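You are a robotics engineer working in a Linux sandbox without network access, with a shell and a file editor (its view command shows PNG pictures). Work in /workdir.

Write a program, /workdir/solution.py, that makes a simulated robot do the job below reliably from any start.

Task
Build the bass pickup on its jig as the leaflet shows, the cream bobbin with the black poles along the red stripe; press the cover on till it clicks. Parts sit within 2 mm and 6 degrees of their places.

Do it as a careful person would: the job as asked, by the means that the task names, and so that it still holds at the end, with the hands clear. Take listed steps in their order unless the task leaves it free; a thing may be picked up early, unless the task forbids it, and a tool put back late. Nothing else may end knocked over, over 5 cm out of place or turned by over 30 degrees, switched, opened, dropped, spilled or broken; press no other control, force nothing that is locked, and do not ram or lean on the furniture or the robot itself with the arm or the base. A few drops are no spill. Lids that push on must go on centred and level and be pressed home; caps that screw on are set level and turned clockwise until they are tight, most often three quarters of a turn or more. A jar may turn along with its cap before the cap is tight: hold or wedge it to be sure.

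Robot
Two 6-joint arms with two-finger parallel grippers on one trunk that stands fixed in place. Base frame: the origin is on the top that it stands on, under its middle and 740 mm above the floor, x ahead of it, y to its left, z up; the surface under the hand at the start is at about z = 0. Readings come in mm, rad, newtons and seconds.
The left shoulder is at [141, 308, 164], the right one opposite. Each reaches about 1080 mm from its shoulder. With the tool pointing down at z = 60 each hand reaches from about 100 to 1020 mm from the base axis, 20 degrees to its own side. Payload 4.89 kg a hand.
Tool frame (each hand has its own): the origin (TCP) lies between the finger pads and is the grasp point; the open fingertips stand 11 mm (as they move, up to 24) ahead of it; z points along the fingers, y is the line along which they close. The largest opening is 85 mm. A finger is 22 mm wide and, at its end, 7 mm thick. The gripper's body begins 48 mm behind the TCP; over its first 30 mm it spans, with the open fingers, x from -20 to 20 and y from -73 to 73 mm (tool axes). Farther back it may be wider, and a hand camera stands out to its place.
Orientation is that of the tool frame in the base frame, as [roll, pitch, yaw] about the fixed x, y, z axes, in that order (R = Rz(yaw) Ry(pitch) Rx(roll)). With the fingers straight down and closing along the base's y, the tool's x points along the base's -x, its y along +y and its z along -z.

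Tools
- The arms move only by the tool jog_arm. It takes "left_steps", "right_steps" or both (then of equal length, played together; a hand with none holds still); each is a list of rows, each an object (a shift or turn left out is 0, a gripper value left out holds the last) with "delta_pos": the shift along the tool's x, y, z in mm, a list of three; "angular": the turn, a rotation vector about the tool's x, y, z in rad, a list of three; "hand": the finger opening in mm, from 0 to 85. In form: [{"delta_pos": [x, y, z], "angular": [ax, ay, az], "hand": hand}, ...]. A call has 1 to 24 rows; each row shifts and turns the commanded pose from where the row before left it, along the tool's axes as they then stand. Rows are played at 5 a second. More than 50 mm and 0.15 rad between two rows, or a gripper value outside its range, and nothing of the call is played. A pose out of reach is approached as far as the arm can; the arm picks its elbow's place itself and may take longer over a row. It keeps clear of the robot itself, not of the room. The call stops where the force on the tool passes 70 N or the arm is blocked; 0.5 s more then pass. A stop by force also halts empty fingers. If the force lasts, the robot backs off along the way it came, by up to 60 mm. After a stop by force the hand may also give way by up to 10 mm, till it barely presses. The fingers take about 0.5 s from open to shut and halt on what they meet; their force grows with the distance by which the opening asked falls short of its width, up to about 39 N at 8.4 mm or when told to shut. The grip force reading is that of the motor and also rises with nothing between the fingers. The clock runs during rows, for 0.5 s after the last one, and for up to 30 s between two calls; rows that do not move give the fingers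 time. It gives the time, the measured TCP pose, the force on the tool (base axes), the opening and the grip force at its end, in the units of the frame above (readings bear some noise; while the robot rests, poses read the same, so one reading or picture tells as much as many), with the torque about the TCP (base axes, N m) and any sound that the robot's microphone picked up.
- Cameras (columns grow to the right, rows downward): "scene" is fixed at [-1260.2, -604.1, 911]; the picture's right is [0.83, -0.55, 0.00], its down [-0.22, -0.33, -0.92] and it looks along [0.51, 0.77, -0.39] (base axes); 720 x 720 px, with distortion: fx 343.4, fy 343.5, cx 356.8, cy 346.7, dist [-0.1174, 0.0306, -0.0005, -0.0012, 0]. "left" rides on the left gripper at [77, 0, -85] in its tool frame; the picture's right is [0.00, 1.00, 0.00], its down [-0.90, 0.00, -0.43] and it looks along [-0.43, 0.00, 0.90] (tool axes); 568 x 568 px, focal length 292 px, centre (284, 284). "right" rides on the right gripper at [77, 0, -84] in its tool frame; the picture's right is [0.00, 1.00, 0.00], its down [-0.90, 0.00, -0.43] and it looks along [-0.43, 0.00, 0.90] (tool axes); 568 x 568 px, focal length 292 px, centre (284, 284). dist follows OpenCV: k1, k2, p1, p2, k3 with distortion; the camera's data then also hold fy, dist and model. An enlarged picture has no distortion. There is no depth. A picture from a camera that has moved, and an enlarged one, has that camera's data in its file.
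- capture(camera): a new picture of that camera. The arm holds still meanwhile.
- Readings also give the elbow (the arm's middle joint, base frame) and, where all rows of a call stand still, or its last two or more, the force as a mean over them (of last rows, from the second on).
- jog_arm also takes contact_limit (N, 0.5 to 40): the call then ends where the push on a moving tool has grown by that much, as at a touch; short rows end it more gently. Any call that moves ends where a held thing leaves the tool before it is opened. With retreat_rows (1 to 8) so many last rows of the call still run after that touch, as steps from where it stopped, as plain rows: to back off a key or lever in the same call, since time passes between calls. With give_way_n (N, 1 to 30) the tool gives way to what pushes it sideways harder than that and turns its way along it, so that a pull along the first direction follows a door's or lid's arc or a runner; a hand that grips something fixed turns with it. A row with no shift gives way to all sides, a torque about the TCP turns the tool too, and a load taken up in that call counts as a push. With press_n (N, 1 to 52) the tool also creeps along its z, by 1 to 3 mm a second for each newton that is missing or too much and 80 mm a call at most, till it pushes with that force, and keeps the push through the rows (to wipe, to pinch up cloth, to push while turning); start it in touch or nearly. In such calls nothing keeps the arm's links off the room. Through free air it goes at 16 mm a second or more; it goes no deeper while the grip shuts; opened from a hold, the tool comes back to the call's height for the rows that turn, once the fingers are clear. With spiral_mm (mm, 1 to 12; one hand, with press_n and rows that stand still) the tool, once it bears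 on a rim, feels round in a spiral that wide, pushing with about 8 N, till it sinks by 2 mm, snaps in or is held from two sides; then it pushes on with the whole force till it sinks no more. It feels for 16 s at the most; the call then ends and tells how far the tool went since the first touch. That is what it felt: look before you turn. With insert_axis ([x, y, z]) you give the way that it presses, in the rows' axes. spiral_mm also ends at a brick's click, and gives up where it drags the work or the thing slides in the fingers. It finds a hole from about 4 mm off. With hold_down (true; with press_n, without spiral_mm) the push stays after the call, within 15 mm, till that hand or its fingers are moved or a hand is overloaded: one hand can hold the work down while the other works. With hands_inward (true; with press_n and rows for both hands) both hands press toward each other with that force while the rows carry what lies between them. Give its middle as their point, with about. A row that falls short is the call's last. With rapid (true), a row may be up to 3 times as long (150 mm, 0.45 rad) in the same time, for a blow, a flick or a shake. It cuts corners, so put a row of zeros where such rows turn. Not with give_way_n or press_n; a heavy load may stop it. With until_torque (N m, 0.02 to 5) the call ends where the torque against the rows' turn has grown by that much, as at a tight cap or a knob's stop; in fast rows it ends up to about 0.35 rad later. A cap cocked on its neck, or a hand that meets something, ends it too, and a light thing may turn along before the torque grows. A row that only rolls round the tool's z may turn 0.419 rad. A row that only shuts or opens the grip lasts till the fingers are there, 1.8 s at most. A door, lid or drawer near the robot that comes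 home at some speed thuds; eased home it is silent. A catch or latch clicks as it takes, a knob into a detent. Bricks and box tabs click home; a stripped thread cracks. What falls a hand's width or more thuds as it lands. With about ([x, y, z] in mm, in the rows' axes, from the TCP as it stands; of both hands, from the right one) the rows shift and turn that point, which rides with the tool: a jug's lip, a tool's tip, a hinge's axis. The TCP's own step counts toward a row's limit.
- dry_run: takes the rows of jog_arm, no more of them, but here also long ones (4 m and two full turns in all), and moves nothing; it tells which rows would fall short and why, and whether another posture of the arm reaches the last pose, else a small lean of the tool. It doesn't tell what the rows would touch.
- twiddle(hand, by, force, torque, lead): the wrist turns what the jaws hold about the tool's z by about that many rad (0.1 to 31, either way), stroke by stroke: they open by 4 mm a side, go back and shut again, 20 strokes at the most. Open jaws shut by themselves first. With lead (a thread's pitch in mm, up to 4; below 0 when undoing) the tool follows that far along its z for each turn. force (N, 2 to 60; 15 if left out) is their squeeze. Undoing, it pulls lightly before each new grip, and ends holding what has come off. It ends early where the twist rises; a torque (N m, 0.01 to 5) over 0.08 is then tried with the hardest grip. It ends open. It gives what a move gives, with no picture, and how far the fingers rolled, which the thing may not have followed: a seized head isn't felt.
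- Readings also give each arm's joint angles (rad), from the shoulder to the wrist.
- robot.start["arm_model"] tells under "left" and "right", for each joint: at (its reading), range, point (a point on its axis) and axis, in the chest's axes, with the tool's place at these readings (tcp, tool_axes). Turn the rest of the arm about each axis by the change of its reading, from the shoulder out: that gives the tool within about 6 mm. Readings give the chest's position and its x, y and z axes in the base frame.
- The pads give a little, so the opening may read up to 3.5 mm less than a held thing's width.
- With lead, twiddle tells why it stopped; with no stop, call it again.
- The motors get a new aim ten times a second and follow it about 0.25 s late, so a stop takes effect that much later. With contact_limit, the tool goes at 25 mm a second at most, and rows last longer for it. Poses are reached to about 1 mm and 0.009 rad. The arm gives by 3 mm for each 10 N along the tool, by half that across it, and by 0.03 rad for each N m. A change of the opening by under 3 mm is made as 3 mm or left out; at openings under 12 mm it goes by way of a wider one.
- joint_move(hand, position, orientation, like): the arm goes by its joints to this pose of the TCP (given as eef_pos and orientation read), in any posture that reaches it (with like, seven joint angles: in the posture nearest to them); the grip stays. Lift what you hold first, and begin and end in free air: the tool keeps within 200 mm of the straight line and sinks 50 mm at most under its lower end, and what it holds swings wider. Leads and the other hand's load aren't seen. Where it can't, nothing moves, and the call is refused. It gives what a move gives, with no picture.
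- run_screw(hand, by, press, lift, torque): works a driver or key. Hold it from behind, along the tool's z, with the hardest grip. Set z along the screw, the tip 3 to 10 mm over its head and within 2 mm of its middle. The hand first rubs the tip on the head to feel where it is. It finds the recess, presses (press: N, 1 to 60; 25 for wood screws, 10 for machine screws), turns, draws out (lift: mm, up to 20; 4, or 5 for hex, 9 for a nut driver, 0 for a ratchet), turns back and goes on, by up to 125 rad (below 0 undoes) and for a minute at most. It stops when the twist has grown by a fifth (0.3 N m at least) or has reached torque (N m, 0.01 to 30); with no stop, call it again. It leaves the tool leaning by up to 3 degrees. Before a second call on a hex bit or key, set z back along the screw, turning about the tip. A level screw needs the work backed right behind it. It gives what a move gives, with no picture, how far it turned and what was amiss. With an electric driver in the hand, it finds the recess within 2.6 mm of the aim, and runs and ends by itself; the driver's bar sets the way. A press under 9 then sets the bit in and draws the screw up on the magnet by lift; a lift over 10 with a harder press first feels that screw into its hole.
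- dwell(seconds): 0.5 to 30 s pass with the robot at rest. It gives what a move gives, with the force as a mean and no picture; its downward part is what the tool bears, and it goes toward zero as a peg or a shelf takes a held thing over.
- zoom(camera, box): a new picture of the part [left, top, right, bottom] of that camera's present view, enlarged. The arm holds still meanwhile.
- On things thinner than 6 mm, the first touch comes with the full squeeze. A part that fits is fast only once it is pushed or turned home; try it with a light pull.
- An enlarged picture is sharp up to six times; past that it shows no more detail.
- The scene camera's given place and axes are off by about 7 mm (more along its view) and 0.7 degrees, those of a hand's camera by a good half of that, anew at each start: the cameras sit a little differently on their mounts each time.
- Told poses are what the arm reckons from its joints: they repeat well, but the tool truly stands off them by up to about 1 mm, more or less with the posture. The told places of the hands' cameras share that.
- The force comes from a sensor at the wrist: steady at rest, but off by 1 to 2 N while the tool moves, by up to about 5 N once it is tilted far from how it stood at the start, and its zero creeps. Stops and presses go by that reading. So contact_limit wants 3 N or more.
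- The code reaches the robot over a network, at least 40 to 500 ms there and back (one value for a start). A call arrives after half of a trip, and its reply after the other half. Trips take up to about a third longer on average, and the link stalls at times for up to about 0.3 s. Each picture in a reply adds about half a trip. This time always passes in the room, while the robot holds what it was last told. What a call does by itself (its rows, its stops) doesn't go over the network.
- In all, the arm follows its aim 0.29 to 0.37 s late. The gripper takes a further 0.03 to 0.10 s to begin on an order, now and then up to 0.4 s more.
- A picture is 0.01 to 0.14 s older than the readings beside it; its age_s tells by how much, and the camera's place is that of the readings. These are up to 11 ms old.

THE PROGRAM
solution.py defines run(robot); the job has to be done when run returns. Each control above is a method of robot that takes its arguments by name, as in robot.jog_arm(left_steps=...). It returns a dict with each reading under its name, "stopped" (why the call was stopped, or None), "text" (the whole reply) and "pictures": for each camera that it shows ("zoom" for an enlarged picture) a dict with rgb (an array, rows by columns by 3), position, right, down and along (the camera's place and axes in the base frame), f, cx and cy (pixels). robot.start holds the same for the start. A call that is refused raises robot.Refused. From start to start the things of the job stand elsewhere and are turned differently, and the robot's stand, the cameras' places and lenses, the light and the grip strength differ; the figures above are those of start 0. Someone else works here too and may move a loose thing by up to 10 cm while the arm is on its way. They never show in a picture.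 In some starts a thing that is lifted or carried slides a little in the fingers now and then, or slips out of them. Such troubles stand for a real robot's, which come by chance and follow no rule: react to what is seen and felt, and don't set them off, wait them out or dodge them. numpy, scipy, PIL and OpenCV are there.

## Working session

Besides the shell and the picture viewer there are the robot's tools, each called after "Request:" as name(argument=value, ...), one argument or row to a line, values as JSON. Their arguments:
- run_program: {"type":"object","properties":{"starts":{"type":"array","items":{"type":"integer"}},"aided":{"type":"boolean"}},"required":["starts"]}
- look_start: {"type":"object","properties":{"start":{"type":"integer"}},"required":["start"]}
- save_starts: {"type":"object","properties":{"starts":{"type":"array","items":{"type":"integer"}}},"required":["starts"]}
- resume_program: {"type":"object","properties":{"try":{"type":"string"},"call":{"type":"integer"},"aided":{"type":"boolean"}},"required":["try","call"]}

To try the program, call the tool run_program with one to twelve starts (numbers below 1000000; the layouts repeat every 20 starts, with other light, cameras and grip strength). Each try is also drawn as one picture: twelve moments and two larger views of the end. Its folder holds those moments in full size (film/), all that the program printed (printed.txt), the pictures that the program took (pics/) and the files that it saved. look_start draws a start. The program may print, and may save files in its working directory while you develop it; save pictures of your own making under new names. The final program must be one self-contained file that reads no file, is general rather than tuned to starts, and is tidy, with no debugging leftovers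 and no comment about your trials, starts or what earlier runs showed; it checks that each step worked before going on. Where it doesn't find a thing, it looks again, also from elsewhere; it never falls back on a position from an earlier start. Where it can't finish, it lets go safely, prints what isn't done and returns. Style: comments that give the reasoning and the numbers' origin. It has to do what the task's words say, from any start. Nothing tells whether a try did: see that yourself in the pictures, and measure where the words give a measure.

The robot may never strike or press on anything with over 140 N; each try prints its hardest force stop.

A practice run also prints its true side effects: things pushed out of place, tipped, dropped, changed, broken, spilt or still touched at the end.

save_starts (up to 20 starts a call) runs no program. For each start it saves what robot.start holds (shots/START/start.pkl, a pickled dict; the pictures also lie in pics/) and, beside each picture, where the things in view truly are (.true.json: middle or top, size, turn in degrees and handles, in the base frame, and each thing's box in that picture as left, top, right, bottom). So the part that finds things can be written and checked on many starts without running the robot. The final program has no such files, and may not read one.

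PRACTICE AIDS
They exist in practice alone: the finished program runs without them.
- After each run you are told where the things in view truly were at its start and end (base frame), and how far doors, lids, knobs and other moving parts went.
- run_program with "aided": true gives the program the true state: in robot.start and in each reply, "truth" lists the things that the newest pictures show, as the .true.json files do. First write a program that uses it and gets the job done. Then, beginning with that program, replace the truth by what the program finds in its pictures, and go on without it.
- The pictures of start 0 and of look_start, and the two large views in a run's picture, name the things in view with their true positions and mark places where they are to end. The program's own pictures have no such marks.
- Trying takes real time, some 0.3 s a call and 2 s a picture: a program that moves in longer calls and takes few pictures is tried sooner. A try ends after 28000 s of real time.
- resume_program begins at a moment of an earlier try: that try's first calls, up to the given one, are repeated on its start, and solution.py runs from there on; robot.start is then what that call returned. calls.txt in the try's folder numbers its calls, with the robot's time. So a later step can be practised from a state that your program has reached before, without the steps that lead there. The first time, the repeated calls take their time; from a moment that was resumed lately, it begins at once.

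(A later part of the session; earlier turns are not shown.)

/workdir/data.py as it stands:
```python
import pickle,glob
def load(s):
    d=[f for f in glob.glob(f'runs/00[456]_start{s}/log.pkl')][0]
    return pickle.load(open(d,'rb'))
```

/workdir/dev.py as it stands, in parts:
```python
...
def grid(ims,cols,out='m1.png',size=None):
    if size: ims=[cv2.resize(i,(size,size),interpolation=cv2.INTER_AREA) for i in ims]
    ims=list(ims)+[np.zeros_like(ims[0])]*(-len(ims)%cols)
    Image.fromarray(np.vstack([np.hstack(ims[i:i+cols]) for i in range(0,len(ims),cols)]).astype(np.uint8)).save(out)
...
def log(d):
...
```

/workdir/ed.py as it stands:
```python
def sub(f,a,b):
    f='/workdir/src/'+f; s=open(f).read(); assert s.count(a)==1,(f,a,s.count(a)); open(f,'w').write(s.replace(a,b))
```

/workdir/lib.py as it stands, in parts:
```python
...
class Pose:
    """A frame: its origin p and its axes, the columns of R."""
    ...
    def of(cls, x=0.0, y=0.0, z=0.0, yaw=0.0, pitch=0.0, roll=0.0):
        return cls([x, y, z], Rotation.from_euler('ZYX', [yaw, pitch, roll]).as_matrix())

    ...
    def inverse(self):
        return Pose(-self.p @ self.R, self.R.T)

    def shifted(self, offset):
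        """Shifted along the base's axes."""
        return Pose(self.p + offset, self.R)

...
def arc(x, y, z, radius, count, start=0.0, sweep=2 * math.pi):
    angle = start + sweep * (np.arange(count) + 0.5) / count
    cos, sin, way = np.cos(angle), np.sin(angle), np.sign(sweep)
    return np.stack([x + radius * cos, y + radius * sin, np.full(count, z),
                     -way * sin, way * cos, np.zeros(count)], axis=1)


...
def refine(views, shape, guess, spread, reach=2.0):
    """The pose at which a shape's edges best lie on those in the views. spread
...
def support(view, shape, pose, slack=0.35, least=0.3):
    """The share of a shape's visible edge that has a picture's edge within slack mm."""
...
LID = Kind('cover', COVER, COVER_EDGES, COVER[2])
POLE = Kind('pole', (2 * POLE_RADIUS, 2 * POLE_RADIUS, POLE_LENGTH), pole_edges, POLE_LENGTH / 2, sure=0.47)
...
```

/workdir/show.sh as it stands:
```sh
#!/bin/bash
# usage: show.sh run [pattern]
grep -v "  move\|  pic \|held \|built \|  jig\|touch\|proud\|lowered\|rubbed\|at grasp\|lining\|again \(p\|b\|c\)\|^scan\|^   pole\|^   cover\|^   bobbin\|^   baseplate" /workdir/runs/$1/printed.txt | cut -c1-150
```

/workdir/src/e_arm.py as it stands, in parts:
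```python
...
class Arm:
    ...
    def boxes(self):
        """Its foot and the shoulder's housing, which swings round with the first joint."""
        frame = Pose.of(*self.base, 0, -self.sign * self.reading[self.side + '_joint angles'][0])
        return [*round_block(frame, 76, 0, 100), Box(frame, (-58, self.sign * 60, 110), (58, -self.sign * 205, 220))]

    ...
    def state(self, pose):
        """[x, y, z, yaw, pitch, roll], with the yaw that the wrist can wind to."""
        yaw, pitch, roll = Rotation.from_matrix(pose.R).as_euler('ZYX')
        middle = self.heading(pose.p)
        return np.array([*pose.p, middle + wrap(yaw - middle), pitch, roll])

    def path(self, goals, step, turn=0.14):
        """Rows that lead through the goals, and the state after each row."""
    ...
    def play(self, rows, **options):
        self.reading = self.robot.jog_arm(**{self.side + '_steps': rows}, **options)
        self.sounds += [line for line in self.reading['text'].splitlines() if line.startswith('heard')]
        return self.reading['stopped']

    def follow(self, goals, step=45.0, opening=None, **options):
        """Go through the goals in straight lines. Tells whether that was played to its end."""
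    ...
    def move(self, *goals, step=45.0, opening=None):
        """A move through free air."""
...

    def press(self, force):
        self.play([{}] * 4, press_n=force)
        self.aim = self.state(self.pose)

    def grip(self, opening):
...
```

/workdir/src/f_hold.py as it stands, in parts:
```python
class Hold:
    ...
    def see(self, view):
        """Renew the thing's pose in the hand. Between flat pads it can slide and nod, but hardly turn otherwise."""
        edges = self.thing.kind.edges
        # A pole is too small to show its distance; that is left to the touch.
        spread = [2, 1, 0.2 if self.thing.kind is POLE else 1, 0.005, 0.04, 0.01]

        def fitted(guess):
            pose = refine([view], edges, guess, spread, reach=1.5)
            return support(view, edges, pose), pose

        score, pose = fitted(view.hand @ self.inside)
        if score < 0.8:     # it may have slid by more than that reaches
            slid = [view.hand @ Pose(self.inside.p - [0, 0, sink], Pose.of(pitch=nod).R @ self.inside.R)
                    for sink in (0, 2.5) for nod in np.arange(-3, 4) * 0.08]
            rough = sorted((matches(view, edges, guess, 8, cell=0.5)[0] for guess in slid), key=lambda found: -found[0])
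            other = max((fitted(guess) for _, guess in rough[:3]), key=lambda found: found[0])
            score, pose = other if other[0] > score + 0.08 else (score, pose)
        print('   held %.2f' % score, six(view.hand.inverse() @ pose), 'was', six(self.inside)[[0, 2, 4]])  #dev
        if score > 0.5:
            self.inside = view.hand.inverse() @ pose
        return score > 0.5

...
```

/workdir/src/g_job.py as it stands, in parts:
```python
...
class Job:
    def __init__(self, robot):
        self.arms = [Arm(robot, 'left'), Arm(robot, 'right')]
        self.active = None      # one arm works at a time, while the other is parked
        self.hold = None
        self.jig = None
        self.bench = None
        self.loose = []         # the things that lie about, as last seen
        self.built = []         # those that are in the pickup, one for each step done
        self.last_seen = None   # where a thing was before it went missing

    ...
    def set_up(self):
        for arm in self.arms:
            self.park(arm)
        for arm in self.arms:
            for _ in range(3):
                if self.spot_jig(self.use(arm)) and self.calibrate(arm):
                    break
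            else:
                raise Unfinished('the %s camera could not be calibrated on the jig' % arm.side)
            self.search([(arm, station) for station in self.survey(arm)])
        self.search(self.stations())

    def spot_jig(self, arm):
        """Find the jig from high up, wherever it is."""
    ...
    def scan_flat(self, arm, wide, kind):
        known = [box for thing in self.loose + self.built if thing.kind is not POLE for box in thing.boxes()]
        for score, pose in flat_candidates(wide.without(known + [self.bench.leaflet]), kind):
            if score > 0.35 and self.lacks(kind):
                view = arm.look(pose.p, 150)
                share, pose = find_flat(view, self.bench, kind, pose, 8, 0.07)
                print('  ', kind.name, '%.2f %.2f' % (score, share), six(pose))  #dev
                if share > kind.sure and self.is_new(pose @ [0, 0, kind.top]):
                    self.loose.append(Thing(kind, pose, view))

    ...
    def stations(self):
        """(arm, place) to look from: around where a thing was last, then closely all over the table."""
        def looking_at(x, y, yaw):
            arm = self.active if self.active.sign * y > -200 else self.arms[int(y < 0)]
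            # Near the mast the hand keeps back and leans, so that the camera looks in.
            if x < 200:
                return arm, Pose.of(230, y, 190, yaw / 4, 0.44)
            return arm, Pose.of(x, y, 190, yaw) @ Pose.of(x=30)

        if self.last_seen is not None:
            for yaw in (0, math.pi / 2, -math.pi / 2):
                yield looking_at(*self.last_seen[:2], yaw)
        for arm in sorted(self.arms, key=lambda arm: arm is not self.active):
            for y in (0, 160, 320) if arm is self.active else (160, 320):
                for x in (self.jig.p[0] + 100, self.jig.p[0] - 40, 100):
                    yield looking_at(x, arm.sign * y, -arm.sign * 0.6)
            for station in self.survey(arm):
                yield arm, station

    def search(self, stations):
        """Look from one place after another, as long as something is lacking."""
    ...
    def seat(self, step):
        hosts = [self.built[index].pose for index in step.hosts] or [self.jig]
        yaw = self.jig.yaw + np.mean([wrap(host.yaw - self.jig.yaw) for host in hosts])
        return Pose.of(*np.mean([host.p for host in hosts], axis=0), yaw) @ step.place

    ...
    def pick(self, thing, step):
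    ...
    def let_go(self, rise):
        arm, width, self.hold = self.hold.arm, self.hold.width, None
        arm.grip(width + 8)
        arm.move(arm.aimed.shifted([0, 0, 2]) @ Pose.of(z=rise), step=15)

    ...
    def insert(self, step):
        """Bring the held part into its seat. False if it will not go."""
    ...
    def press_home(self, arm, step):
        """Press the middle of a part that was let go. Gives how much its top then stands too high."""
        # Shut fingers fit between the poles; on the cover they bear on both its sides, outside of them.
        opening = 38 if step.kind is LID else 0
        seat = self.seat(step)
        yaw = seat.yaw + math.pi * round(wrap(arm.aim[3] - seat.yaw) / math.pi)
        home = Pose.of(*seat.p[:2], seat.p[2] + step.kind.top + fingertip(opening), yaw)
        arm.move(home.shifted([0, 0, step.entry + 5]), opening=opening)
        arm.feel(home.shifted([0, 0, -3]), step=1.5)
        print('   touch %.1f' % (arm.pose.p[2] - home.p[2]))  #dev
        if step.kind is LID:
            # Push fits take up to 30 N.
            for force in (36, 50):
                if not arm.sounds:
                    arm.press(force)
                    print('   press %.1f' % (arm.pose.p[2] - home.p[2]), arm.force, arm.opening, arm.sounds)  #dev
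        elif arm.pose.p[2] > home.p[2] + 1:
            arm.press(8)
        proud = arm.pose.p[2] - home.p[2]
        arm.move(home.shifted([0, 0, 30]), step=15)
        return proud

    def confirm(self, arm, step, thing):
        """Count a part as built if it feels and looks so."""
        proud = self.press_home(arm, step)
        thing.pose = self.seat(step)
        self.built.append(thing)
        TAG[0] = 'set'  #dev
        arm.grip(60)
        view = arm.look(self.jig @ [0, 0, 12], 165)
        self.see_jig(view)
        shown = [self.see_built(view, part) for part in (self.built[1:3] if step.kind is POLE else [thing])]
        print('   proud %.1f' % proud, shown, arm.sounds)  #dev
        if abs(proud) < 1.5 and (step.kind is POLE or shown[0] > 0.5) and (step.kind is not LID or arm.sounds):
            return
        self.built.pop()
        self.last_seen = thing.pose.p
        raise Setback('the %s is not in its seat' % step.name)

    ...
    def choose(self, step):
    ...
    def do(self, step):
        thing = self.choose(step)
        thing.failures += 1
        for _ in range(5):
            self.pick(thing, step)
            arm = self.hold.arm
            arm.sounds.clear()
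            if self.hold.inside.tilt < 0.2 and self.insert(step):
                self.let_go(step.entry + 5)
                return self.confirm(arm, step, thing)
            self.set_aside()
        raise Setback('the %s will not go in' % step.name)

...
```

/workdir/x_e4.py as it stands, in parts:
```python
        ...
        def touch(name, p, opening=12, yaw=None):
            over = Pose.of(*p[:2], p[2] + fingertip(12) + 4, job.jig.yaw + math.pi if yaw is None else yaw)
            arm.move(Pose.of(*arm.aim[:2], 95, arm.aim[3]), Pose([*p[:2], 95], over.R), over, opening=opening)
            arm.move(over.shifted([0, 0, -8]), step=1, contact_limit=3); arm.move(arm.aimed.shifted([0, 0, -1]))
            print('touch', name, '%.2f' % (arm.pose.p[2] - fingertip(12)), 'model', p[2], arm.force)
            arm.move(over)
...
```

View /workdir/m1.png

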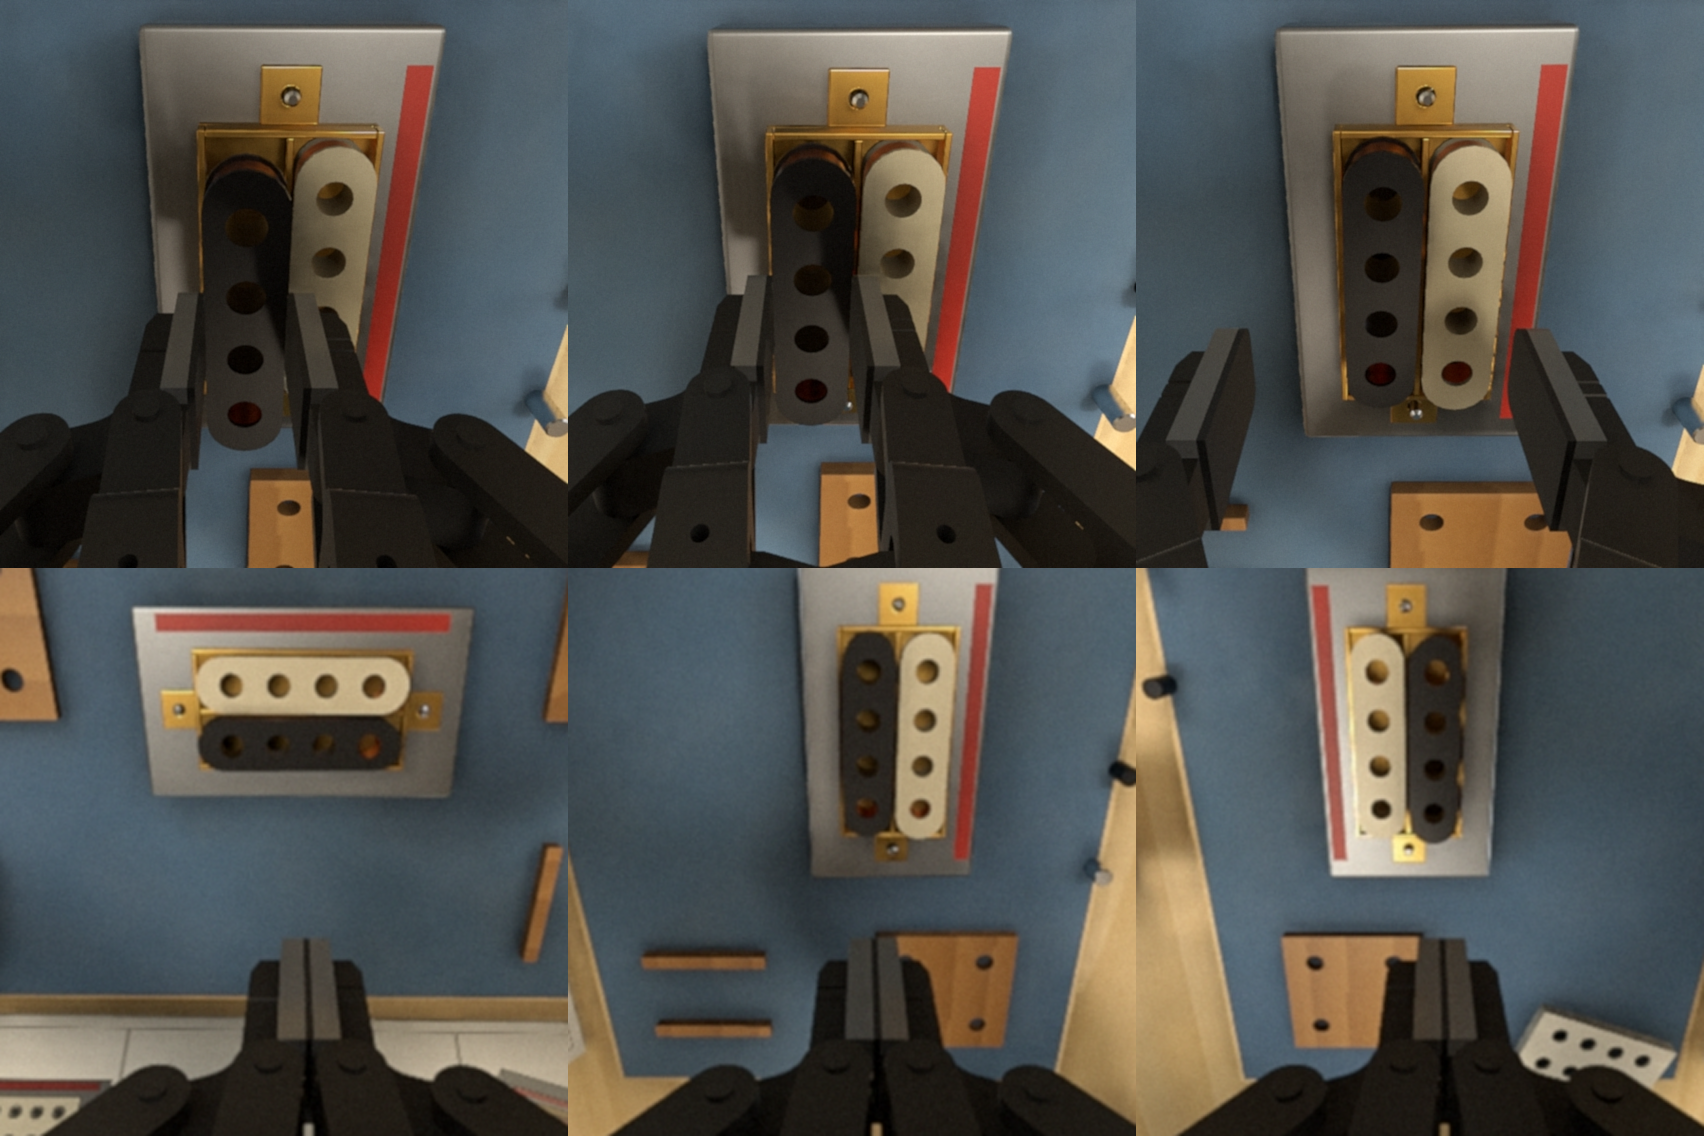

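```bash
cd /workdir && python3 - <<'E'
from ed import sub
sub('f_hold.py','''        edges = self.thing.kind.edges
        # A pole is too small to show its distance; that is left to the touch.
        spread = [2, 1, 0.2 if self.thing.kind is POLE else 1, 0.005, 0.04, 0.01]

        def fitted(guess):
            pose = refine([view], edges, guess, spread, reach=1.5)
            return support(view, edges, pose), pose

        score, pose = fitted(view.hand @ self.inside)
        if score < 0.8:     # it may have slid by more than that reaches
''','''        edges, before = self.thing.kind.edges, view.hand @ self.inside
        # A pole is too small to show its distance; that is left to the touch.
        sink = 0.2 if self.thing.kind is POLE else 1.0

        def fitted(guess, sink=sink, nod=0.04):
            pose = refine([view], edges, guess, [2, 1, sink, 0.005, nod, 0.01], reach=1.5)
            return support(view, edges, pose), pose

        score, pose = fitted(before)
        change = before.inverse() @ pose
        if self.thing.kind is not POLE and abs(change.p[2]) < 1.5 and change.tilt < 0.02:
            # The picture tells the distance to 1 % only. Unless it has slid, the grasp tells it better.
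            score, pose = fitted(before, 0.03, 0.001)
        if score < 0.8:     # it may have slid by more than the fit reaches
''')
sub('f_hold.py','''Pose(self.inside.p - [0, 0, sink], Pose.of(pitch=nod).R @ self.inside.R)
                    for sink in (0, 2.5)''','''Pose(self.inside.p - [0, 0, drop], Pose.of(pitch=nod).R @ self.inside.R)
                    for drop in (0, 2.5)''')
sub('e_arm.py','''    def press(self, force):
        self.play([{}] * 4, press_n=force)
        self.aim = self.state(self.pose)
''','''    def press(self, force, rubs=()):
        """Press along the fingers, and meanwhile rub through these offsets (x, y) in the hand's frame."""
        start = self.aimed
        rows, _ = self.path([start @ Pose.of(x, y) for x, y in rubs], step=2)
        rows = [{}] * 2 + rows + [{}] * 2
        for first in range(0, len(rows), 24):
            self.play(rows[first:first + 24], press_n=force)
        self.aim = self.state(self.pose @ Pose.of(z=-0.3 * force))      # the arm gives 0.3 mm for each N
''')
sub('g_job.py','''        print('   touch %.1f' % (arm.pose.p[2] - home.p[2]))  #dev
        if step.kind is LID:
            # Push fits take up to 30 N.
            for force in (36, 50):
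                if not arm.sounds:
                    arm.press(force)
                    print('   press %.1f' % (arm.pose.p[2] - home.p[2]), arm.force, arm.opening, arm.sounds)  #dev
        elif arm.pose.p[2] > home.p[2] + 1:
            arm.press(8)
        proud = arm.pose.p[2] - home.p[2]
        arm.move(home.shifted([0, 0, 30]), step=15)
        return proud
''','''
        def proud():
            return arm.pose.p[2] - home.p[2]

        print('   touch %.1f' % proud())  #dev
        # The cover waits 2 mm up on its catches. What stands higher has an edge on a rim, and is rubbed off it.
        loose = 2.8 if step.kind is LID else 1.0
        for radius in (0.0,) if step.kind is POLE else (0.8, 1.4, 2.0):
            if proud() > loose:
                arm.press(5, [*arc(0, 0, 0, radius, 12)[:, :2], (0, 0)])
                print('   rub %.1f' % proud(), arm.force)  #dev
        for force in (36, 50) if step.kind is LID else ():      # push fits take up to 30 N
            if proud() < loose and not arm.sounds:
                arm.press(force)
                print('   press %.1f' % proud(), arm.force, arm.opening, arm.sounds)  #dev
        height = proud()
        # What both fingertips bear on counts as held, so the robot ends the move as they leave it.
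        arm.follow([home.shifted([0, 0, 10])], step=5)
        arm.move(home.shifted([0, 0, 30]))
        return height
''')
sub('g_job.py','''    def confirm(self, arm, step, thing):
        """Count a part as built if it feels and looks so."""
        proud = self.press_home(arm, step)
        thing.pose = self.seat(step)
''','''    def confirm(self, step):
        """Count the part that was let go as built, if it feels and looks so."""
        arm, thing = self.active, self.placed
        proud = self.press_home(arm, step)
        thing.pose, self.placed = self.seat(step), None
''')
sub('g_job.py','''        thing = self.choose(step)
        thing.failures += 1
        for _ in range(5):
            self.pick(thing, step)
            arm = self.hold.arm
            arm.sounds.clear()
            if self.hold.inside.tilt < 0.2 and self.insert(step):
                self.let_go(step.entry + 5)
                return self.confirm(arm, step, thing)
''','''        if self.placed:
            return self.confirm(step)
        thing = self.choose(step)
        thing.failures += 1
        for _ in range(5):
            self.pick(thing, step)
            self.active.sounds.clear()
            if self.hold.inside.tilt < 0.2 and self.insert(step):
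                self.placed = thing
                self.let_go(step.entry + 5)
                return self.confirm(step)
''')
sub('g_job.py','''        self.hold = None
        self.jig = None
''','''        self.hold = None
        self.placed = None      # a part that was let go in its seat, and is not checked yet
        self.jig = None
''')
sub('g_job.py','''        self.search(self.stations())

    def build''','''        if not self.placed:
            self.search(self.stations())

    def build''')
sub('g_job.py','''for x in (self.jig.p[0] + 100, self.jig.p[0] - 40, 100):''','''for x in np.arange(self.jig.p[0] + 100, 60, -140):''')
sub('g_job.py','''        known = [box for thing in self.loose + self.built if thing.kind is not POLE for box in thing.boxes()]
''','''        # The pickup stays in sight, as the part may have been left or dropped on it.
        known = [thing for thing in self.loose if thing.kind is not POLE] + [part for part in self.built if part.kind is kind]
        known = [box for thing in known for box in thing.boxes()]
''')
E
./build.sh x_dev.py
python3 - <<'E'
s=open('/workdir/x_dev.py').read()
if 'def print' not in s:
    s+='''
import builtins
_OUT = []
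def print(*a, **k):
    line = ' '.join(str(x) for x in a); _OUT.append(line)
    open('dev.txt', 'a').write(line + '\\n')
    if not line.startswith((' ', 'scan', 'grasp', 'STEP', 'aside', 'no way')): builtins.print(line)
'''
open('/workdir/x_dev.py','w').write(s)
E
./build.sh x_dev.py; sed -i 's/printed.txt/dev.txt/' show.sh
```

```text
(no output)
```

Request:
run_program(
  starts=[0,3,12],
  aided=true,
)

```text
start 0: the program ran to its end; ended at 506 s after 383 calls; force stops 0; side effects: none; picture: runs/017_start0/film.png
truly, at the start (base frame, mm): brass baseplate middle [310.0, 225.0, 22.0], turned -90.0 degrees; cream wound bobbin middle [290.0, 70.0, 16.0], turned -93.0 degrees; black pole piece middle [246.0, 329.0, 9.0], turned -68.0 degrees; black pole piece middle [290.0, 317.0, 9.0], turned 93.0 degrees; black wound bobbin middle [340.0, 70.0, 16.0], turned -87.0 degrees; silver pole piece middle [286.0, -228.0, 9.0], turned -149.0 degrees; silver pole piece middle [326.0, -207.0, 9.0], turned -51.0 degrees; pickup cover middle [317.0, -132.0, 14.0], turned -21.0 degrees; leaflet middle [493.0, 65.0, 133.0], turned -91.0 degrees; blue parts board middle [235.0, 70.0, 9.0], turned -90.0 degrees; pickup jig middle [205.0, 70.0, 23.0], turned -90.0 degrees; drum key middle [729.0, 399.0, 66.0], turned -70.0 degrees; drum tension gauge middle [760.0, 260.0, 112.0], turned -90.0 degrees
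truly, at the end (base frame, mm): brass baseplate middle [205.0, 70.0, 34.0], turned -90.0 degrees; cream wound bobbin middle [193.0, 69.0, 39.0], turned -91.0 degrees; black pole piece middle [41.0, 100.0, 9.0], turned -1.0 degrees; black pole piece middle [246.0, 329.0, 9.0], turned -68.0 degrees; black pole piece middle [94.0, 90.0, 18.0], turned 8.0 degrees; black pole piece middle [290.0, 317.0, 9.0], turned 93.0 degrees; black wound bobbin middle [217.0, 69.0, 39.0], turned -90.0 degrees; silver pole piece middle [217.0, 98.0, 41.0], turned -156.0 degrees; silver pole piece middle [217.0, 59.0, 41.0], turned -81.0 degrees; silver pole piece middle [97.0, 142.0, 18.0], turned 107.0 degrees; silver pole piece middle [217.0, 79.0, 41.0], turned 12.0 degrees; pickup cover middle [317.0, -132.0, 14.0], turned -21.0 degrees
the pole is not as it looked from afar; trying again
solution.py:1266: UserWarning: Gimbal lock detected. Setting third angle to zero since it is not possible to uniquely determine all angles.
  self.scan_poles(arm)
the pole is no longer where it was; trying again
the pole is no longer where it was; trying again
the pole is no longer where it was; trying again
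the pole is no longer where it was; trying again
the pole is no longer where it was; trying again
there is no room to take the pole; trying again
the pole is not as it looked from afar; trying again
the pole is no longer where it was; trying again
the pole is no longer where it was; trying again
Stopped: the pole is no longer where it was
Not done: silver pole, black pole, black pole, black pole, black pole, cover

start 3: the program ran to its end; ended at 919 s after 656 calls; force stops 0; side effects: none; picture: runs/017_start3/film.png
truly, at the start (base frame, mm): brass baseplate middle [310.0, 225.0, 22.0], turned -90.0 degrees; cream wound bobbin middle [346.0, -27.0, 16.0], turned 21.0 degrees; black wound bobbin middle [373.0, 89.0, 16.0], turned -92.0 degrees; pickup cover middle [287.0, -139.0, 14.0], turned 174.0 degrees; leaflet middle [508.0, 79.0, 133.0], turned -89.0 degrees; drum key middle [729.0, 399.0, 66.0], turned -70.0 degrees; board wiper middle [750.0, 0.0, 75.0], turned -10.0 degrees; drum tension gauge middle [760.0, 260.0, 112.0], turned -90.0 degrees; glockenspiel middle [790.0, 700.0, 80.0], turned -90.0 degrees
truly, at the end (base frame, mm): brass baseplate middle [205.0, 70.0, 34.0], turned -90.0 degrees; cream wound bobbin middle [194.0, 70.0, 39.0], turned -90.0 degrees; black pole piece middle [194.0, 60.0, 41.0], turned -1.0 degrees; black pole piece middle [194.0, 41.0, 41.0], turned -12.0 degrees; black pole piece middle [194.0, 98.0, 41.0], turned -79.0 degrees; black pole piece middle [194.0, 79.0, 41.0], turned 169.0 degrees; black wound bobbin middle [217.0, 70.0, 39.0], turned -90.0 degrees; silver pole piece middle [217.0, 80.0, 41.0], turned -123.0 degrees; silver pole piece middle [218.0, 61.0, 41.0],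 turned 124.0 degrees; silver pole piece middle [217.0, 99.0, 41.0], turned 101.0 degrees; silver pole piece middle [217.0, 42.0, 41.0], turned -146.0 degrees; pickup cover middle [205.0, 70.0, 43.0], turned 90.0 degrees; drum key middle [729.0, 399.0, 66.0], turned -70.0 degrees
the right arm was stopped on its way; trying again
there is no room to take the pole; trying again
The pickup is built.

start 12: the program ran to its end; ended at 981 s after 621 calls; force stops 0; side effects: none; picture: runs/017_start12/film.png
truly, at the start (base frame, mm): brass baseplate middle [360.0, 125.0, 22.0], turned -90.0 degrees; cream wound bobbin middle [340.0, -30.0, 16.0], turned -93.0 degrees; black pole piece middle [404.0, 212.0, 5.0], turned 179.0 degrees; black wound bobbin middle [405.0, -78.0, 16.0], turned 101.0 degrees; silver pole piece middle [373.0, -324.0, 9.0], turned -132.0 degrees; pickup cover middle [394.0, -246.0, 12.0], turned -170.0 degrees; leaflet middle [555.0, -30.0, 133.0], turned -90.0 degrees; drum tension gauge middle [810.0, 160.0, 112.0], turned -90.0 degrees; drum key middle [779.0, 299.0, 66.0], turned -70.0 degrees; board wiper middle [800.0, -100.0, 75.0], turned -10.0 degrees; blue parts board middle [285.0, -30.0, 9.0], turned -90.0 degrees; pickup jig middle [255.0, -30.0, 23.0], turned -90.0 degrees
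truly, at the end (base frame, mm): brass baseplate middle [255.0, -30.0, 34.0], turned -90.0 degrees; cream wound bobbin middle [244.0, -30.0, 39.0], turned -90.0 degrees; black pole piece middle [244.0, -20.0, 41.0], turned 87.0 degrees; black pole piece middle [244.0, -39.0, 41.0], turned 146.0 degrees; black pole piece middle [243.0, -1.0, 41.0], turned 99.0 degrees; black pole piece middle [244.0, -58.0, 41.0], turned -156.0 degrees; black wound bobbin middle [267.0, -29.0, 39.0], turned -90.0 degrees; silver pole piece middle [267.0, -1.0, 41.0], turned 77.0 degrees; silver pole piece middle [267.0, -39.0, 41.0], turned 34.0 degrees; silver pole piece middle [267.0, -58.0, 41.0], turned 172.0 degrees; silver pole piece middle [267.0, -20.0, 41.0], turned -37.0 degrees; pickup cover middle [255.0, -30.0, 43.0], turned -90.0 degrees
the right arm was stopped on its way; trying again
the fingers missed the pole; trying again
this pole has the other colour; trying again
The pickup is built.
```

```bash
cd /workdir && grep -A200 "STEP 6" runs/017_start0/dev.txt | grep -v " move\|  held\|built\|  jig" | awk '/ pic /{p=$2;next}{print p": "$0}' | cut -c1-135 | head -70
```

```text
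: STEP 6 silver pole 386.4
: grasp right [171.95   3.75  63.77  67.5    0.     0.  ] 0.0
109:    again pole 0.44 [172.31   2.5   33.75  -0.12  90.    -0.03] by [ 0.36 -1.25 -3.75] 1.1448932886123657
109: the pole is no longer where it was; trying again
109: STEP 6 silver pole 389.1
109: scan right [230.     3.75 190.     0.    25.21   0.  ] ['pole']
112:    pole 0.44 0.48 [171.94   4.33  37.5    0.     0.     0.  ] None
112: grasp right [171.94   4.33  63.77  67.5   -0.     0.  ] 0.0
113:    again pole 0.39 [171.91   2.31  33.75   0.24  90.     0.31] by [-0.03 -2.02 -3.75] 1.1085320711135864
113: the pole is no longer where it was; trying again
113: STEP 6 silver pole 401.0
113: scan right [230.     4.33 190.     0.    25.21   0.  ] ['pole']
116:    pole 0.44 0.49 [172.07   4.52  37.5   -0.    -0.    -0.  ] None
116: grasp right [172.07   4.52  63.77  67.5    0.    -0.  ] 0.0
117:    again pole 0.40 [172.6    2.82  33.75  -0.24  90.    -0.14] by [ 0.53 -1.7  -3.75] 1.1251519918441772
117: the pole is no longer where it was; trying again
117: STEP 6 silver pole 412.6
117: scan right [230.     4.52 190.     0.    25.21   0.  ] ['pole']
120:    pole 0.43 0.50 [171.96   5.    37.5    0.     0.    -0.  ] None
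120: grasp right [171.96   5.    63.77  67.5    0.     0.  ] 0.0
121:    again pole 0.41 [ 172.69    2.54   33.75  179.93   90.   -179.89] by [ 0.72 -2.45 -3.75] 1.1160410642623901
121: the pole is no longer where it was; trying again
121: STEP 6 silver pole 424.3
121: scan right [230.     5.   190.     0.    25.21   0.  ] ['pole']
124:    pole 0.44 0.47 [171.41   4.5   37.5    0.     0.     0.  ] None
125:    pole 0.40 0.44 [170.03 117.64  33.75  90.05  90.    -0.34] 1.0289071798324585
126:    pole 0.32 0.20 [ 99.94 129.49  13.75 -90.88  90.   179.78] 0.8003401160240173
127:    pole 0.32 0.28 [102.97  73.23  17.5   -0.    -0.     0.  ] 0.9967584013938904
127: scan right [230.     5.   190.    22.5   25.21  -0.  ] ['pole']
130:    pole 0.43 0.45 [172.46   3.61  37.5   -0.     0.     0.  ] None
131:    pole 0.42 0.47 [ 170.05  117.29   33.75  -90.13   90.   -179.93] 1.04081130027771
131: grasp right [165.77 117.3   56.88  -0.19  14.9    0.  ] 22.9
132:    again pole 0.44 [166.34 124.21  37.5    0.     0.     0.  ] by [-3.71  6.92  3.75] None
132: the pole is no longer where it was; trying again
132: STEP 6 silver pole 442.5
132: scan right [230.   117.29 190.     0.    25.21   0.  ] ['pole']
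135:    pole 0.42 0.48 [171.31 124.17  37.5    0.     0.    -0.  ] None
135: grasp right [171.31 124.17  63.77 112.5    0.     0.  ] 0.0
136:    again pole 0.49 [166.91 126.2   13.75  89.98  90.    -0.09] by [ -4.4    2.02 -23.75] 0.9616049528121948
136: there is no room to take the pole; trying again
136: STEP 6 silver pole 453.2
136: scan right [230.   126.2  190.     0.    25.21   0.  ] ['pole']
139:    pole 0.52 0.73 [ 96.46 141.54  17.5    0.     0.01   0.  ] 0.6389204859733582
139: grasp right [ 96.99 141.32  44.87 157.5  -14.91  -0.  ] 12.6
140:    again pole 0.78 [ 96.71 141.63  17.5   -0.    -0.01  -0.01] by [0.25 0.09 0.  ] 0.5228976011276245
141:    again pole 0.78 [ 96.58 141.89  17.5   -0.    -0.01   0.01] by [-0.13  0.27  0.  ] 0.5159240961074829
141: the pole is not as it looked from afar; trying again
141: STEP 6 silver pole 471.8
141: scan right [230.   126.2  190.     0.    25.21   0.  ] ['pole']
144:    pole 0.43 0.51 [170.39  20.89  33.75  89.89  90.     0.15] 0.9986260533332825
144: grasp right [170.37  16.62  56.96  89.74  14.9    0.  ] 18.9
145:    again pole 0.40 [170.39  11.28  37.5    0.    -0.     0.  ] by [ 0.   -9.61  3.75] None
145: the pole is no longer where it was; trying again
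145: STEP 6 silver pole 488.4
145: scan right [230.    20.89 190.     0.    25.21   0.  ] ['pole']
148:    pole 0.44 0.53 [171.54   5.37  37.5   -0.     0.    -0.  ] None
148: grasp right [171.54   5.37  63.77  67.5    0.    -0.  ] 0.0
149:    again pole 0.41 [171.78   2.46  33.75   0.2   90.     0.04] by [ 0.25 -2.91 -3.75] 1.1278048753738403
149: the pole is no longer where it was; trying again
149: Stopped: the pole is no longer where it was
149: Not done: silver pole, black pole, black pole, black pole, black pole, cover
```

```bash
cd /workdir && for s in 3 12; do echo == $s; ./show.sh 017_start$s; grep -B7 "stopped on its way\|fingers missed" runs/017_start$s/dev.txt | cut -c1-220; done
```

```text
== 3
STEP 0 baseplate 100.5
grasp right [310.17 223.79  40.42  89.92  -0.01   0.04] 0.0
STEP 1 cream bobbin 145.6
grasp right [345.85 -28.16  39.54  20.86   0.01  -0.01] 0.0
STEP 2 black bobbin 187.4
grasp right [372.66  87.81  42.82  87.52  -0.04   0.05] 0.0
STEP 3 silver pole 229.9
grasp right [114.92 112.59  44.87  45.    14.9    0.  ] 12.6
aside [264.86 158.49  17.5   45.     0.     0.  ] [265.19 158.82  44.47  45.    14.51   0.  ]
grasp right [264.86 158.49  43.77  67.5    0.     0.  ] 0.0
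STEP 4 silver pole 292.1
grasp right [100.98  15.2   44.87 180.   -14.91   0.  ] 12.6
aside [264.54 -21.51  17.5  180.     0.     0.  ] [265.16 -21.51  45.37 180.   -14.91   0.  ]
grasp right [264.54 -21.51  43.77  45.     0.     0.  ] 0.0
STEP 5 silver pole 365.5
grasp right [229.86 -90.81  34.97  -0.17   0.     0.  ] 15
grasp right [231.32 -89.27  34.98   0.06   0.     0.  ] 17
aside [294.54 -21.56  13.75  67.5   89.98   0.  ] [294.56 -21.52  34.66  67.5    0.     0.  ]
grasp right [302.7   -1.88  30.54  67.5   65.     0.  ] 0
aside [294.65  38.44  17.5   67.5    0.     0.  ] [288.6   23.83  38.42  67.5  -25.03   0.  ]
grasp right [294.65  38.44  43.77  45.     0.     0.  ] 0.0
STEP 6 silver pole 461.2
grasp right [179.97 -31.46  43.77  45.     0.    -0.  ] 0.0
STEP 7 black pole 498.6
grasp right [219.35 -39.92  43.77  45.     0.01  -0.01] 0.0
the right arm was stopped on its way; trying again
STEP 7 black pole 510.8
there is no room to take the pole; trying again
STEP 7 black pole 524.7
grasp left [ 74.58 147.32  28.29  -2.02  25.21   0.  ] 21.6
aside [294.75  98.44  13.75 -67.5   64.8    0.  ] [291.1  107.27  35.49 -67.5    0.     0.  ]
grasp left [302.9   78.76  30.54 -67.5   65.     0.  ] 0
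grasp left [303.3   75.8   30.54 -67.87  65.    -0.  ] 0
aside [294.7   68.44  17.5  -67.5    0.     0.  ] [288.23  84.07  38.98 -67.5  -24.96  -0.  ]
grasp left [294.7   68.44  43.77 -45.     0.     0.  ] 0.0
STEP 8 black pole 622.8
grasp left [231.55 310.6   28.29  89.56 -25.21   0.  ] 21.6
aside [294.86 158.44  13.75  67.5  -64.99   0.  ] [298.33 166.81  35.05  67.5    0.     0.  ]
grasp left [303.01 178.12  30.54  67.5   65.     0.  ] 0
grasp left [ 293.75  155.2    34.98 -112.11    0.      0.  ] 15
aside [ 294.8   128.44   13.75 -112.5    90.      0.  ] [ 294.75  128.31   35.36 -112.5     0.      0.  ]
grasp left [302.96 148.12  30.54  67.5   65.     0.  ] 0
aside [294.8  128.44  17.5   67.5    0.     0.  ] [288.25 112.63  38.69  67.5  -25.02   0.  ]
grasp left [294.8  128.44  43.77 -22.5    0.     0.  ] 0.0
   stop [ 0.41  0.34 11.66] [0.  0.  1.1]
STEP 9 black pole 756.0
grasp left [131.51 308.63  34.73  90.01 -34.38  -0.02] 16.0
aside [264.86 158.49  17.5   90.     0.     0.  ] [264.86 148.57  43.38  90.   -34.02   0.  ]
grasp left [264.86 158.49  43.77 -22.5    0.     0.  ] 0.0
STEP 10 black pole 829.4
grasp left [220.67 -39.14  43.77 -45.    -0.01  -0.  ] 0.0
STEP 11 cover 866.6
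grasp left [ 286.74 -140.16   32.71   -6.23    0.04    0.06] 0.0
   stop [-0.32 -0.36  1.4 ] [0.8 0.4 1.5]
   stop [-0.42 -0.26  1.4 ] [1.  0.3 1.8]
   press -0.3 [-5.2  7.1 34.7] 37.2 ['heard: snap']
The pickup is built.
   again pole 0.80 [219.71 -38.69  17.5    0.    -0.01  -0.01] by [0.36 1.24 0.  ] 0.2146822065114975
      move [ 0.45  0.25 -0.4 ] [-0.1   0.    0.22] 
      pic 92 again
   again pole 0.84 [219.45 -38.88  17.5    0.    -0.01  -0.  ] by [-0.26 -0.19 -0.  ] 0.17364753782749176
      move [-0.89  0.24  0.3 ] [-0.1   0.01  0.22] 
   at grasp [-0.03 -0.33 -0.1  -0.1  -0.11 -0.31] [-0.5  0.1  0.5]
      move [0. 0. 0.] [0. 0. 0.] stopped in row 5 (right hand): the held thing left the tool; the commanded pose is now the measured one
the right arm was stopped on its way; trying again
== 12
STEP 0 baseplate 118.7
grasp right [360.72 125.62  40.44  90.05  -0.03  -0.01] 0.0
the right arm was stopped on its way; trying again
STEP 0 baseplate 145.3
grasp right [313.53  56.33  38.14  92.77   6.37   8.34] 0.0
grasp right [315.63  54.42  44.71  92.18   8.65  17.26] 0.0
STEP 1 cream bobbin 214.4
grasp right [340.89 -29.37  39.54  87.11   0.    -0.01] 0.0
STEP 2 black bobbin 261.2
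grasp right [406.12 -77.4   42.84 100.79  -0.     0.  ] 0.0
STEP 3 silver pole 312.4
grasp right [155.18 122.36  43.77  67.5    0.    -0.  ] 0.0
STEP 4 silver pole 361.0
grasp right [ 191.43 -320.76   35.63   22.5    25.21    0.  ] 14.4
aside [ 224.83 -299.37    8.5    22.5     0.      0.  ] [ 229.65 -297.37   35.37   22.5    24.93    0.  ]
grasp right [ 225.4  -299.37   35.87   -0.     14.9     0.  ] 12.6
the fingers missed the pole; trying again
STEP 4 silver pole 439.0
grasp right [ 373.26 -323.62   34.77   -0.      0.01   -0.01] 0.0
STEP 5 silver pole 494.2
grasp right [ 284.74 -181.83   43.77   22.5    -0.     -0.  ] 0.0
STEP 6 silver pole 541.1
grasp right [301.   148.53  43.77  45.    -0.01  -0.01] 0.0
this pole has the other colour; trying again
STEP 6 silver pole 545.9
grasp right [ 225.44 -299.37   35.87    0.     14.9     0.01] 12.6
aside [ 284.76 -239.3    17.5     0.      0.      0.  ] [ 285.63 -239.3    44.67    0.     14.99    0.  ]
grasp right [ 284.76 -239.3    43.77    0.      0.      0.  ] 0.0
STEP 7 black pole 633.1
grasp right [ 156.39 -109.37   43.77   45.      0.01   -0.  ] 0.0
STEP 8 black pole 679.1
grasp right [ 77.98 -43.84  35.63 112.5  -25.2   -0.  ] 14.4
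aside [ 314.63 -119.27   17.5   112.5     0.      0.  ] [ 316.62 -124.06   44.18  112.5   -25.09   -0.  ]
grasp right [ 314.63 -119.27   43.77   22.5     0.      0.  ] 0.0
STEP 9 black pole 764.6
grasp left [404.77 233.98  21.53  89.62  65.    -0.  ] 0
aside [314.43  60.73  17.5   67.5    0.     0.  ] [308.    45.19  39.01  67.5  -24.92   0.  ]
grasp left [314.43  60.73  43.77 -45.     0.     0.  ] 0.0
STEP 10 black pole 859.7
grasp left [300.79 148.59  43.77 -22.5   -0.     0.01] 0.0
STEP 11 cover 906.9
grasp right [ 397.52 -248.62   31.16    9.76    3.7    10.49] 0.0
   stop [-0.25  0.36  1.48] [0.1 0.8 2.2]
   stop [-0.15  0.26  1.48] [0.2 0.8 2.2]
   press -0.1 [-2.1 -3.1 33.1] 37.5 ['heard: snap']
The pickup is built.
      move [ 0.05 -0.31 -0.66] [ 0.04  0.13 -0.06] 
      pic 35 again
   again baseplate 0.93 [359.54 125.32  16.94  90.11   0.03   0.01] by [ 0.08  0.08 -0.07] 
      move [ 0.08 -0.42  0.4 ] [ 0.05  0.09 -0.04] 
   at grasp [-0.11 -0.18 -0.4   0.05  0.09 -0.04] [-0.2  0.   0.4]
      move [-0.12 -0.62 -0.2 ] [ 0.05  0.09 -0.04] 
      move [0. 0. 0.] [0. 0. 0.] stopped in row 8 (right hand): the held thing left the tool; the commanded pose is now the measured one
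the right arm was stopped on its way; trying again
--
      pic 65 again
   again pole 0.77 [ 224.95 -299.4     8.5     0.      0.      0.01] by [ 0.12 -0.04  0.  ] None
      move [1.92 0.31 5.34] [3.1  0.22 0.03] 
      pic 66 again
   again pole 0.87 [ 224.89 -299.54    8.5     0.      0.01    0.01] by [-0.06 -0.13  0.  ] 0.9518921971321106
      move [ 3.68 -0.44 13.07] [3.21 0.1  0.03] 
   at grasp [ 0.08  1.   27.55  3.1   0.12 -0.8 ] [ 0.2 -0.2  1. ]
the fingers missed the pole; trying again
```

```bash
cd /workdir && grep -A30 "stopped in row" runs/017_start3/dev.txt | grep -v " move" | awk '/ pic /{p=$2;next}{print p": "$0}'| head -12 | cut -c1-140; echo; grep -A40 "stopped in row" runs/017_start12/dev.txt | grep -v " move" | awk '/ pic /{p=$2;next}{print p": "$0}'| head -22 | cut -c1-140;  grep -B14 "move \[1.92 0.31 5.34" runs/017_start12/dev.txt | cut -c1-140; cat > t20.py <<'E'
from dev import *
V,I=log('017_start0')
ims=[V[i].rgb for i in (112,139,140,141)]
V,I=log('017_start12')
ims+=[V[i].rgb for i in (36,37,38,39)]
grid(ims,4,size=400)
E
python3 t20.py
```

```text
: the right arm was stopped on its way; trying again
: STEP 7 black pole 510.8
: scan right [249.72 -39.17 190.     0.     0.     0.  ] ['pole']
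95:    pole 0.71 0.84 [220.67 -39.14  17.5   -0.    -0.01  -0.01] None
95: there is no room to take the pole; trying again
95: STEP 7 black pole 524.7
95: scan left [230.   147.25 190.     0.    25.21   0.  ] ['pole']
98:    pole 0.60 0.75 [ 73.99 147.34   4.75  -2.01  89.99   0.01] 0.20417562127113342
98: grasp left [ 74.58 147.32  28.29  -2.02  25.21   0.  ] 21.6
99:    again pole 0.87 [  74.04  146.92    4.74  178.09   90.   -179.96] by [ 0.05 -0.41 -0.01] 0.18751327693462372
100:    again pole 0.85 [  74.04  147.04    4.73  178.09   89.99 -179.98] by [ 0.01  0.12 -0.01] 0.12193556129932404
100:    at grasp [-0.07 -0.2   0.18  0.11 -0.02 -0.14] [1.2 0.4 1.1]

: the right arm was stopped on its way; trying again
: STEP 0 baseplate 145.3
: scan right [297.21 -12.02 190.     0.     0.     0.  ] ['baseplate']
37:    baseplate 0.53 0.56 [309.54  50.22  21.59  92.74   7.33   3.23]
37: scan right [267.21  17.98 190.    90.     0.     0.  ] ['baseplate']
39:    baseplate 0.50 0.76 [310.26  53.6   15.1   92.77   6.37   8.34]
39: grasp right [313.53  56.33  38.14  92.77   6.37   8.34] 0.0
40:    again baseplate 0.88 [308.81  50.8   22.6   92.18   8.65  17.26] by [-1.45 -2.8   7.5 ] 
40: grasp right [315.63  54.42  44.71  92.18   8.65  17.26] 0.0
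41:    again baseplate 0.84 [308.87  50.96  22.48  92.19   8.76  17.  ] by [ 0.06  0.16 -0.12] 
42:    again baseplate 0.84 [308.77  50.85  22.63  92.2    8.76  16.89] by [-0.1  -0.1   0.15] 
42:    at grasp [ 0.19 -0.4   0.03 -0.26 -0.25  0.27] [-0.2 -0.5  1. ]
43:    held 0.81 [ -0.18  -0.18 -23.77   0.14   0.12  -0.15] was [ -0.32 -23.78   0.19]
43:    jig [254.75 -29.54 -90.06] 1.00
44:    held 0.77 [ -0.26  -0.27 -23.76   0.09   0.14   0.08] was [ -0.18 -23.77   0.12]
44:    jig [254.93 -29.51 -90.18] 1.00
44:    rubbed [-0.59 -0.11  6.61] [-0.6  0.4 -0.6] False
44:    lowered [ 0.31  0.2  -0.09] [-0.7  0.4 -0.2] bottom 0.0 False
   again pole 0.80 [ 186.07 -322.49    8.5     0.     -0.      0.  ] by [-0.62  0.23  0.  ] None
      move [-0.13  0.26  0.04] [ 0.11  0.   -0.21] 
      pic 64 again
   again pole 0.82 [ 185.91 -322.39    8.5     0.     -0.     -0.  ] by [-0.16  0.09 -0.  ] None
      move [-0.12 -0.03 -0.22] [-0.01  0.   -0.21] 
   at grasp [ 0.23  0.11 -0.18 -0.01  0.   -0.2 ] [-0.2 -0.7  1.2]
      move [ 0.05 -0.42 -0.38] [ 0.22 -0.28  0.32] 
      move [ 0.07 -0.01  0.4 ] [-0.18  0.06  0.09] 
aside [ 224.83 -299.37    8.5    22.5     0.      0.  ] [ 229.65 -297.37   35.37   22.5    24.93    0.  ]
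      move [ 0.53 -0.04 -0.07] [-0.28  0.05  0.08] 
      move [-0.3   0.39 -0.18] [ 0.32 -0.11  0.09] 
grasp right [ 225.4  -299.37   35.87   -0.     14.9     0.  ] 12.6
      pic 65 again
   again pole 0.77 [ 224.95 -299.4     8.5     0.      0.      0.01] by [ 0.12 -0.04  0.  ] None
      move [1.92 0.31 5.34] [3.1  0.22 0.03] 
```

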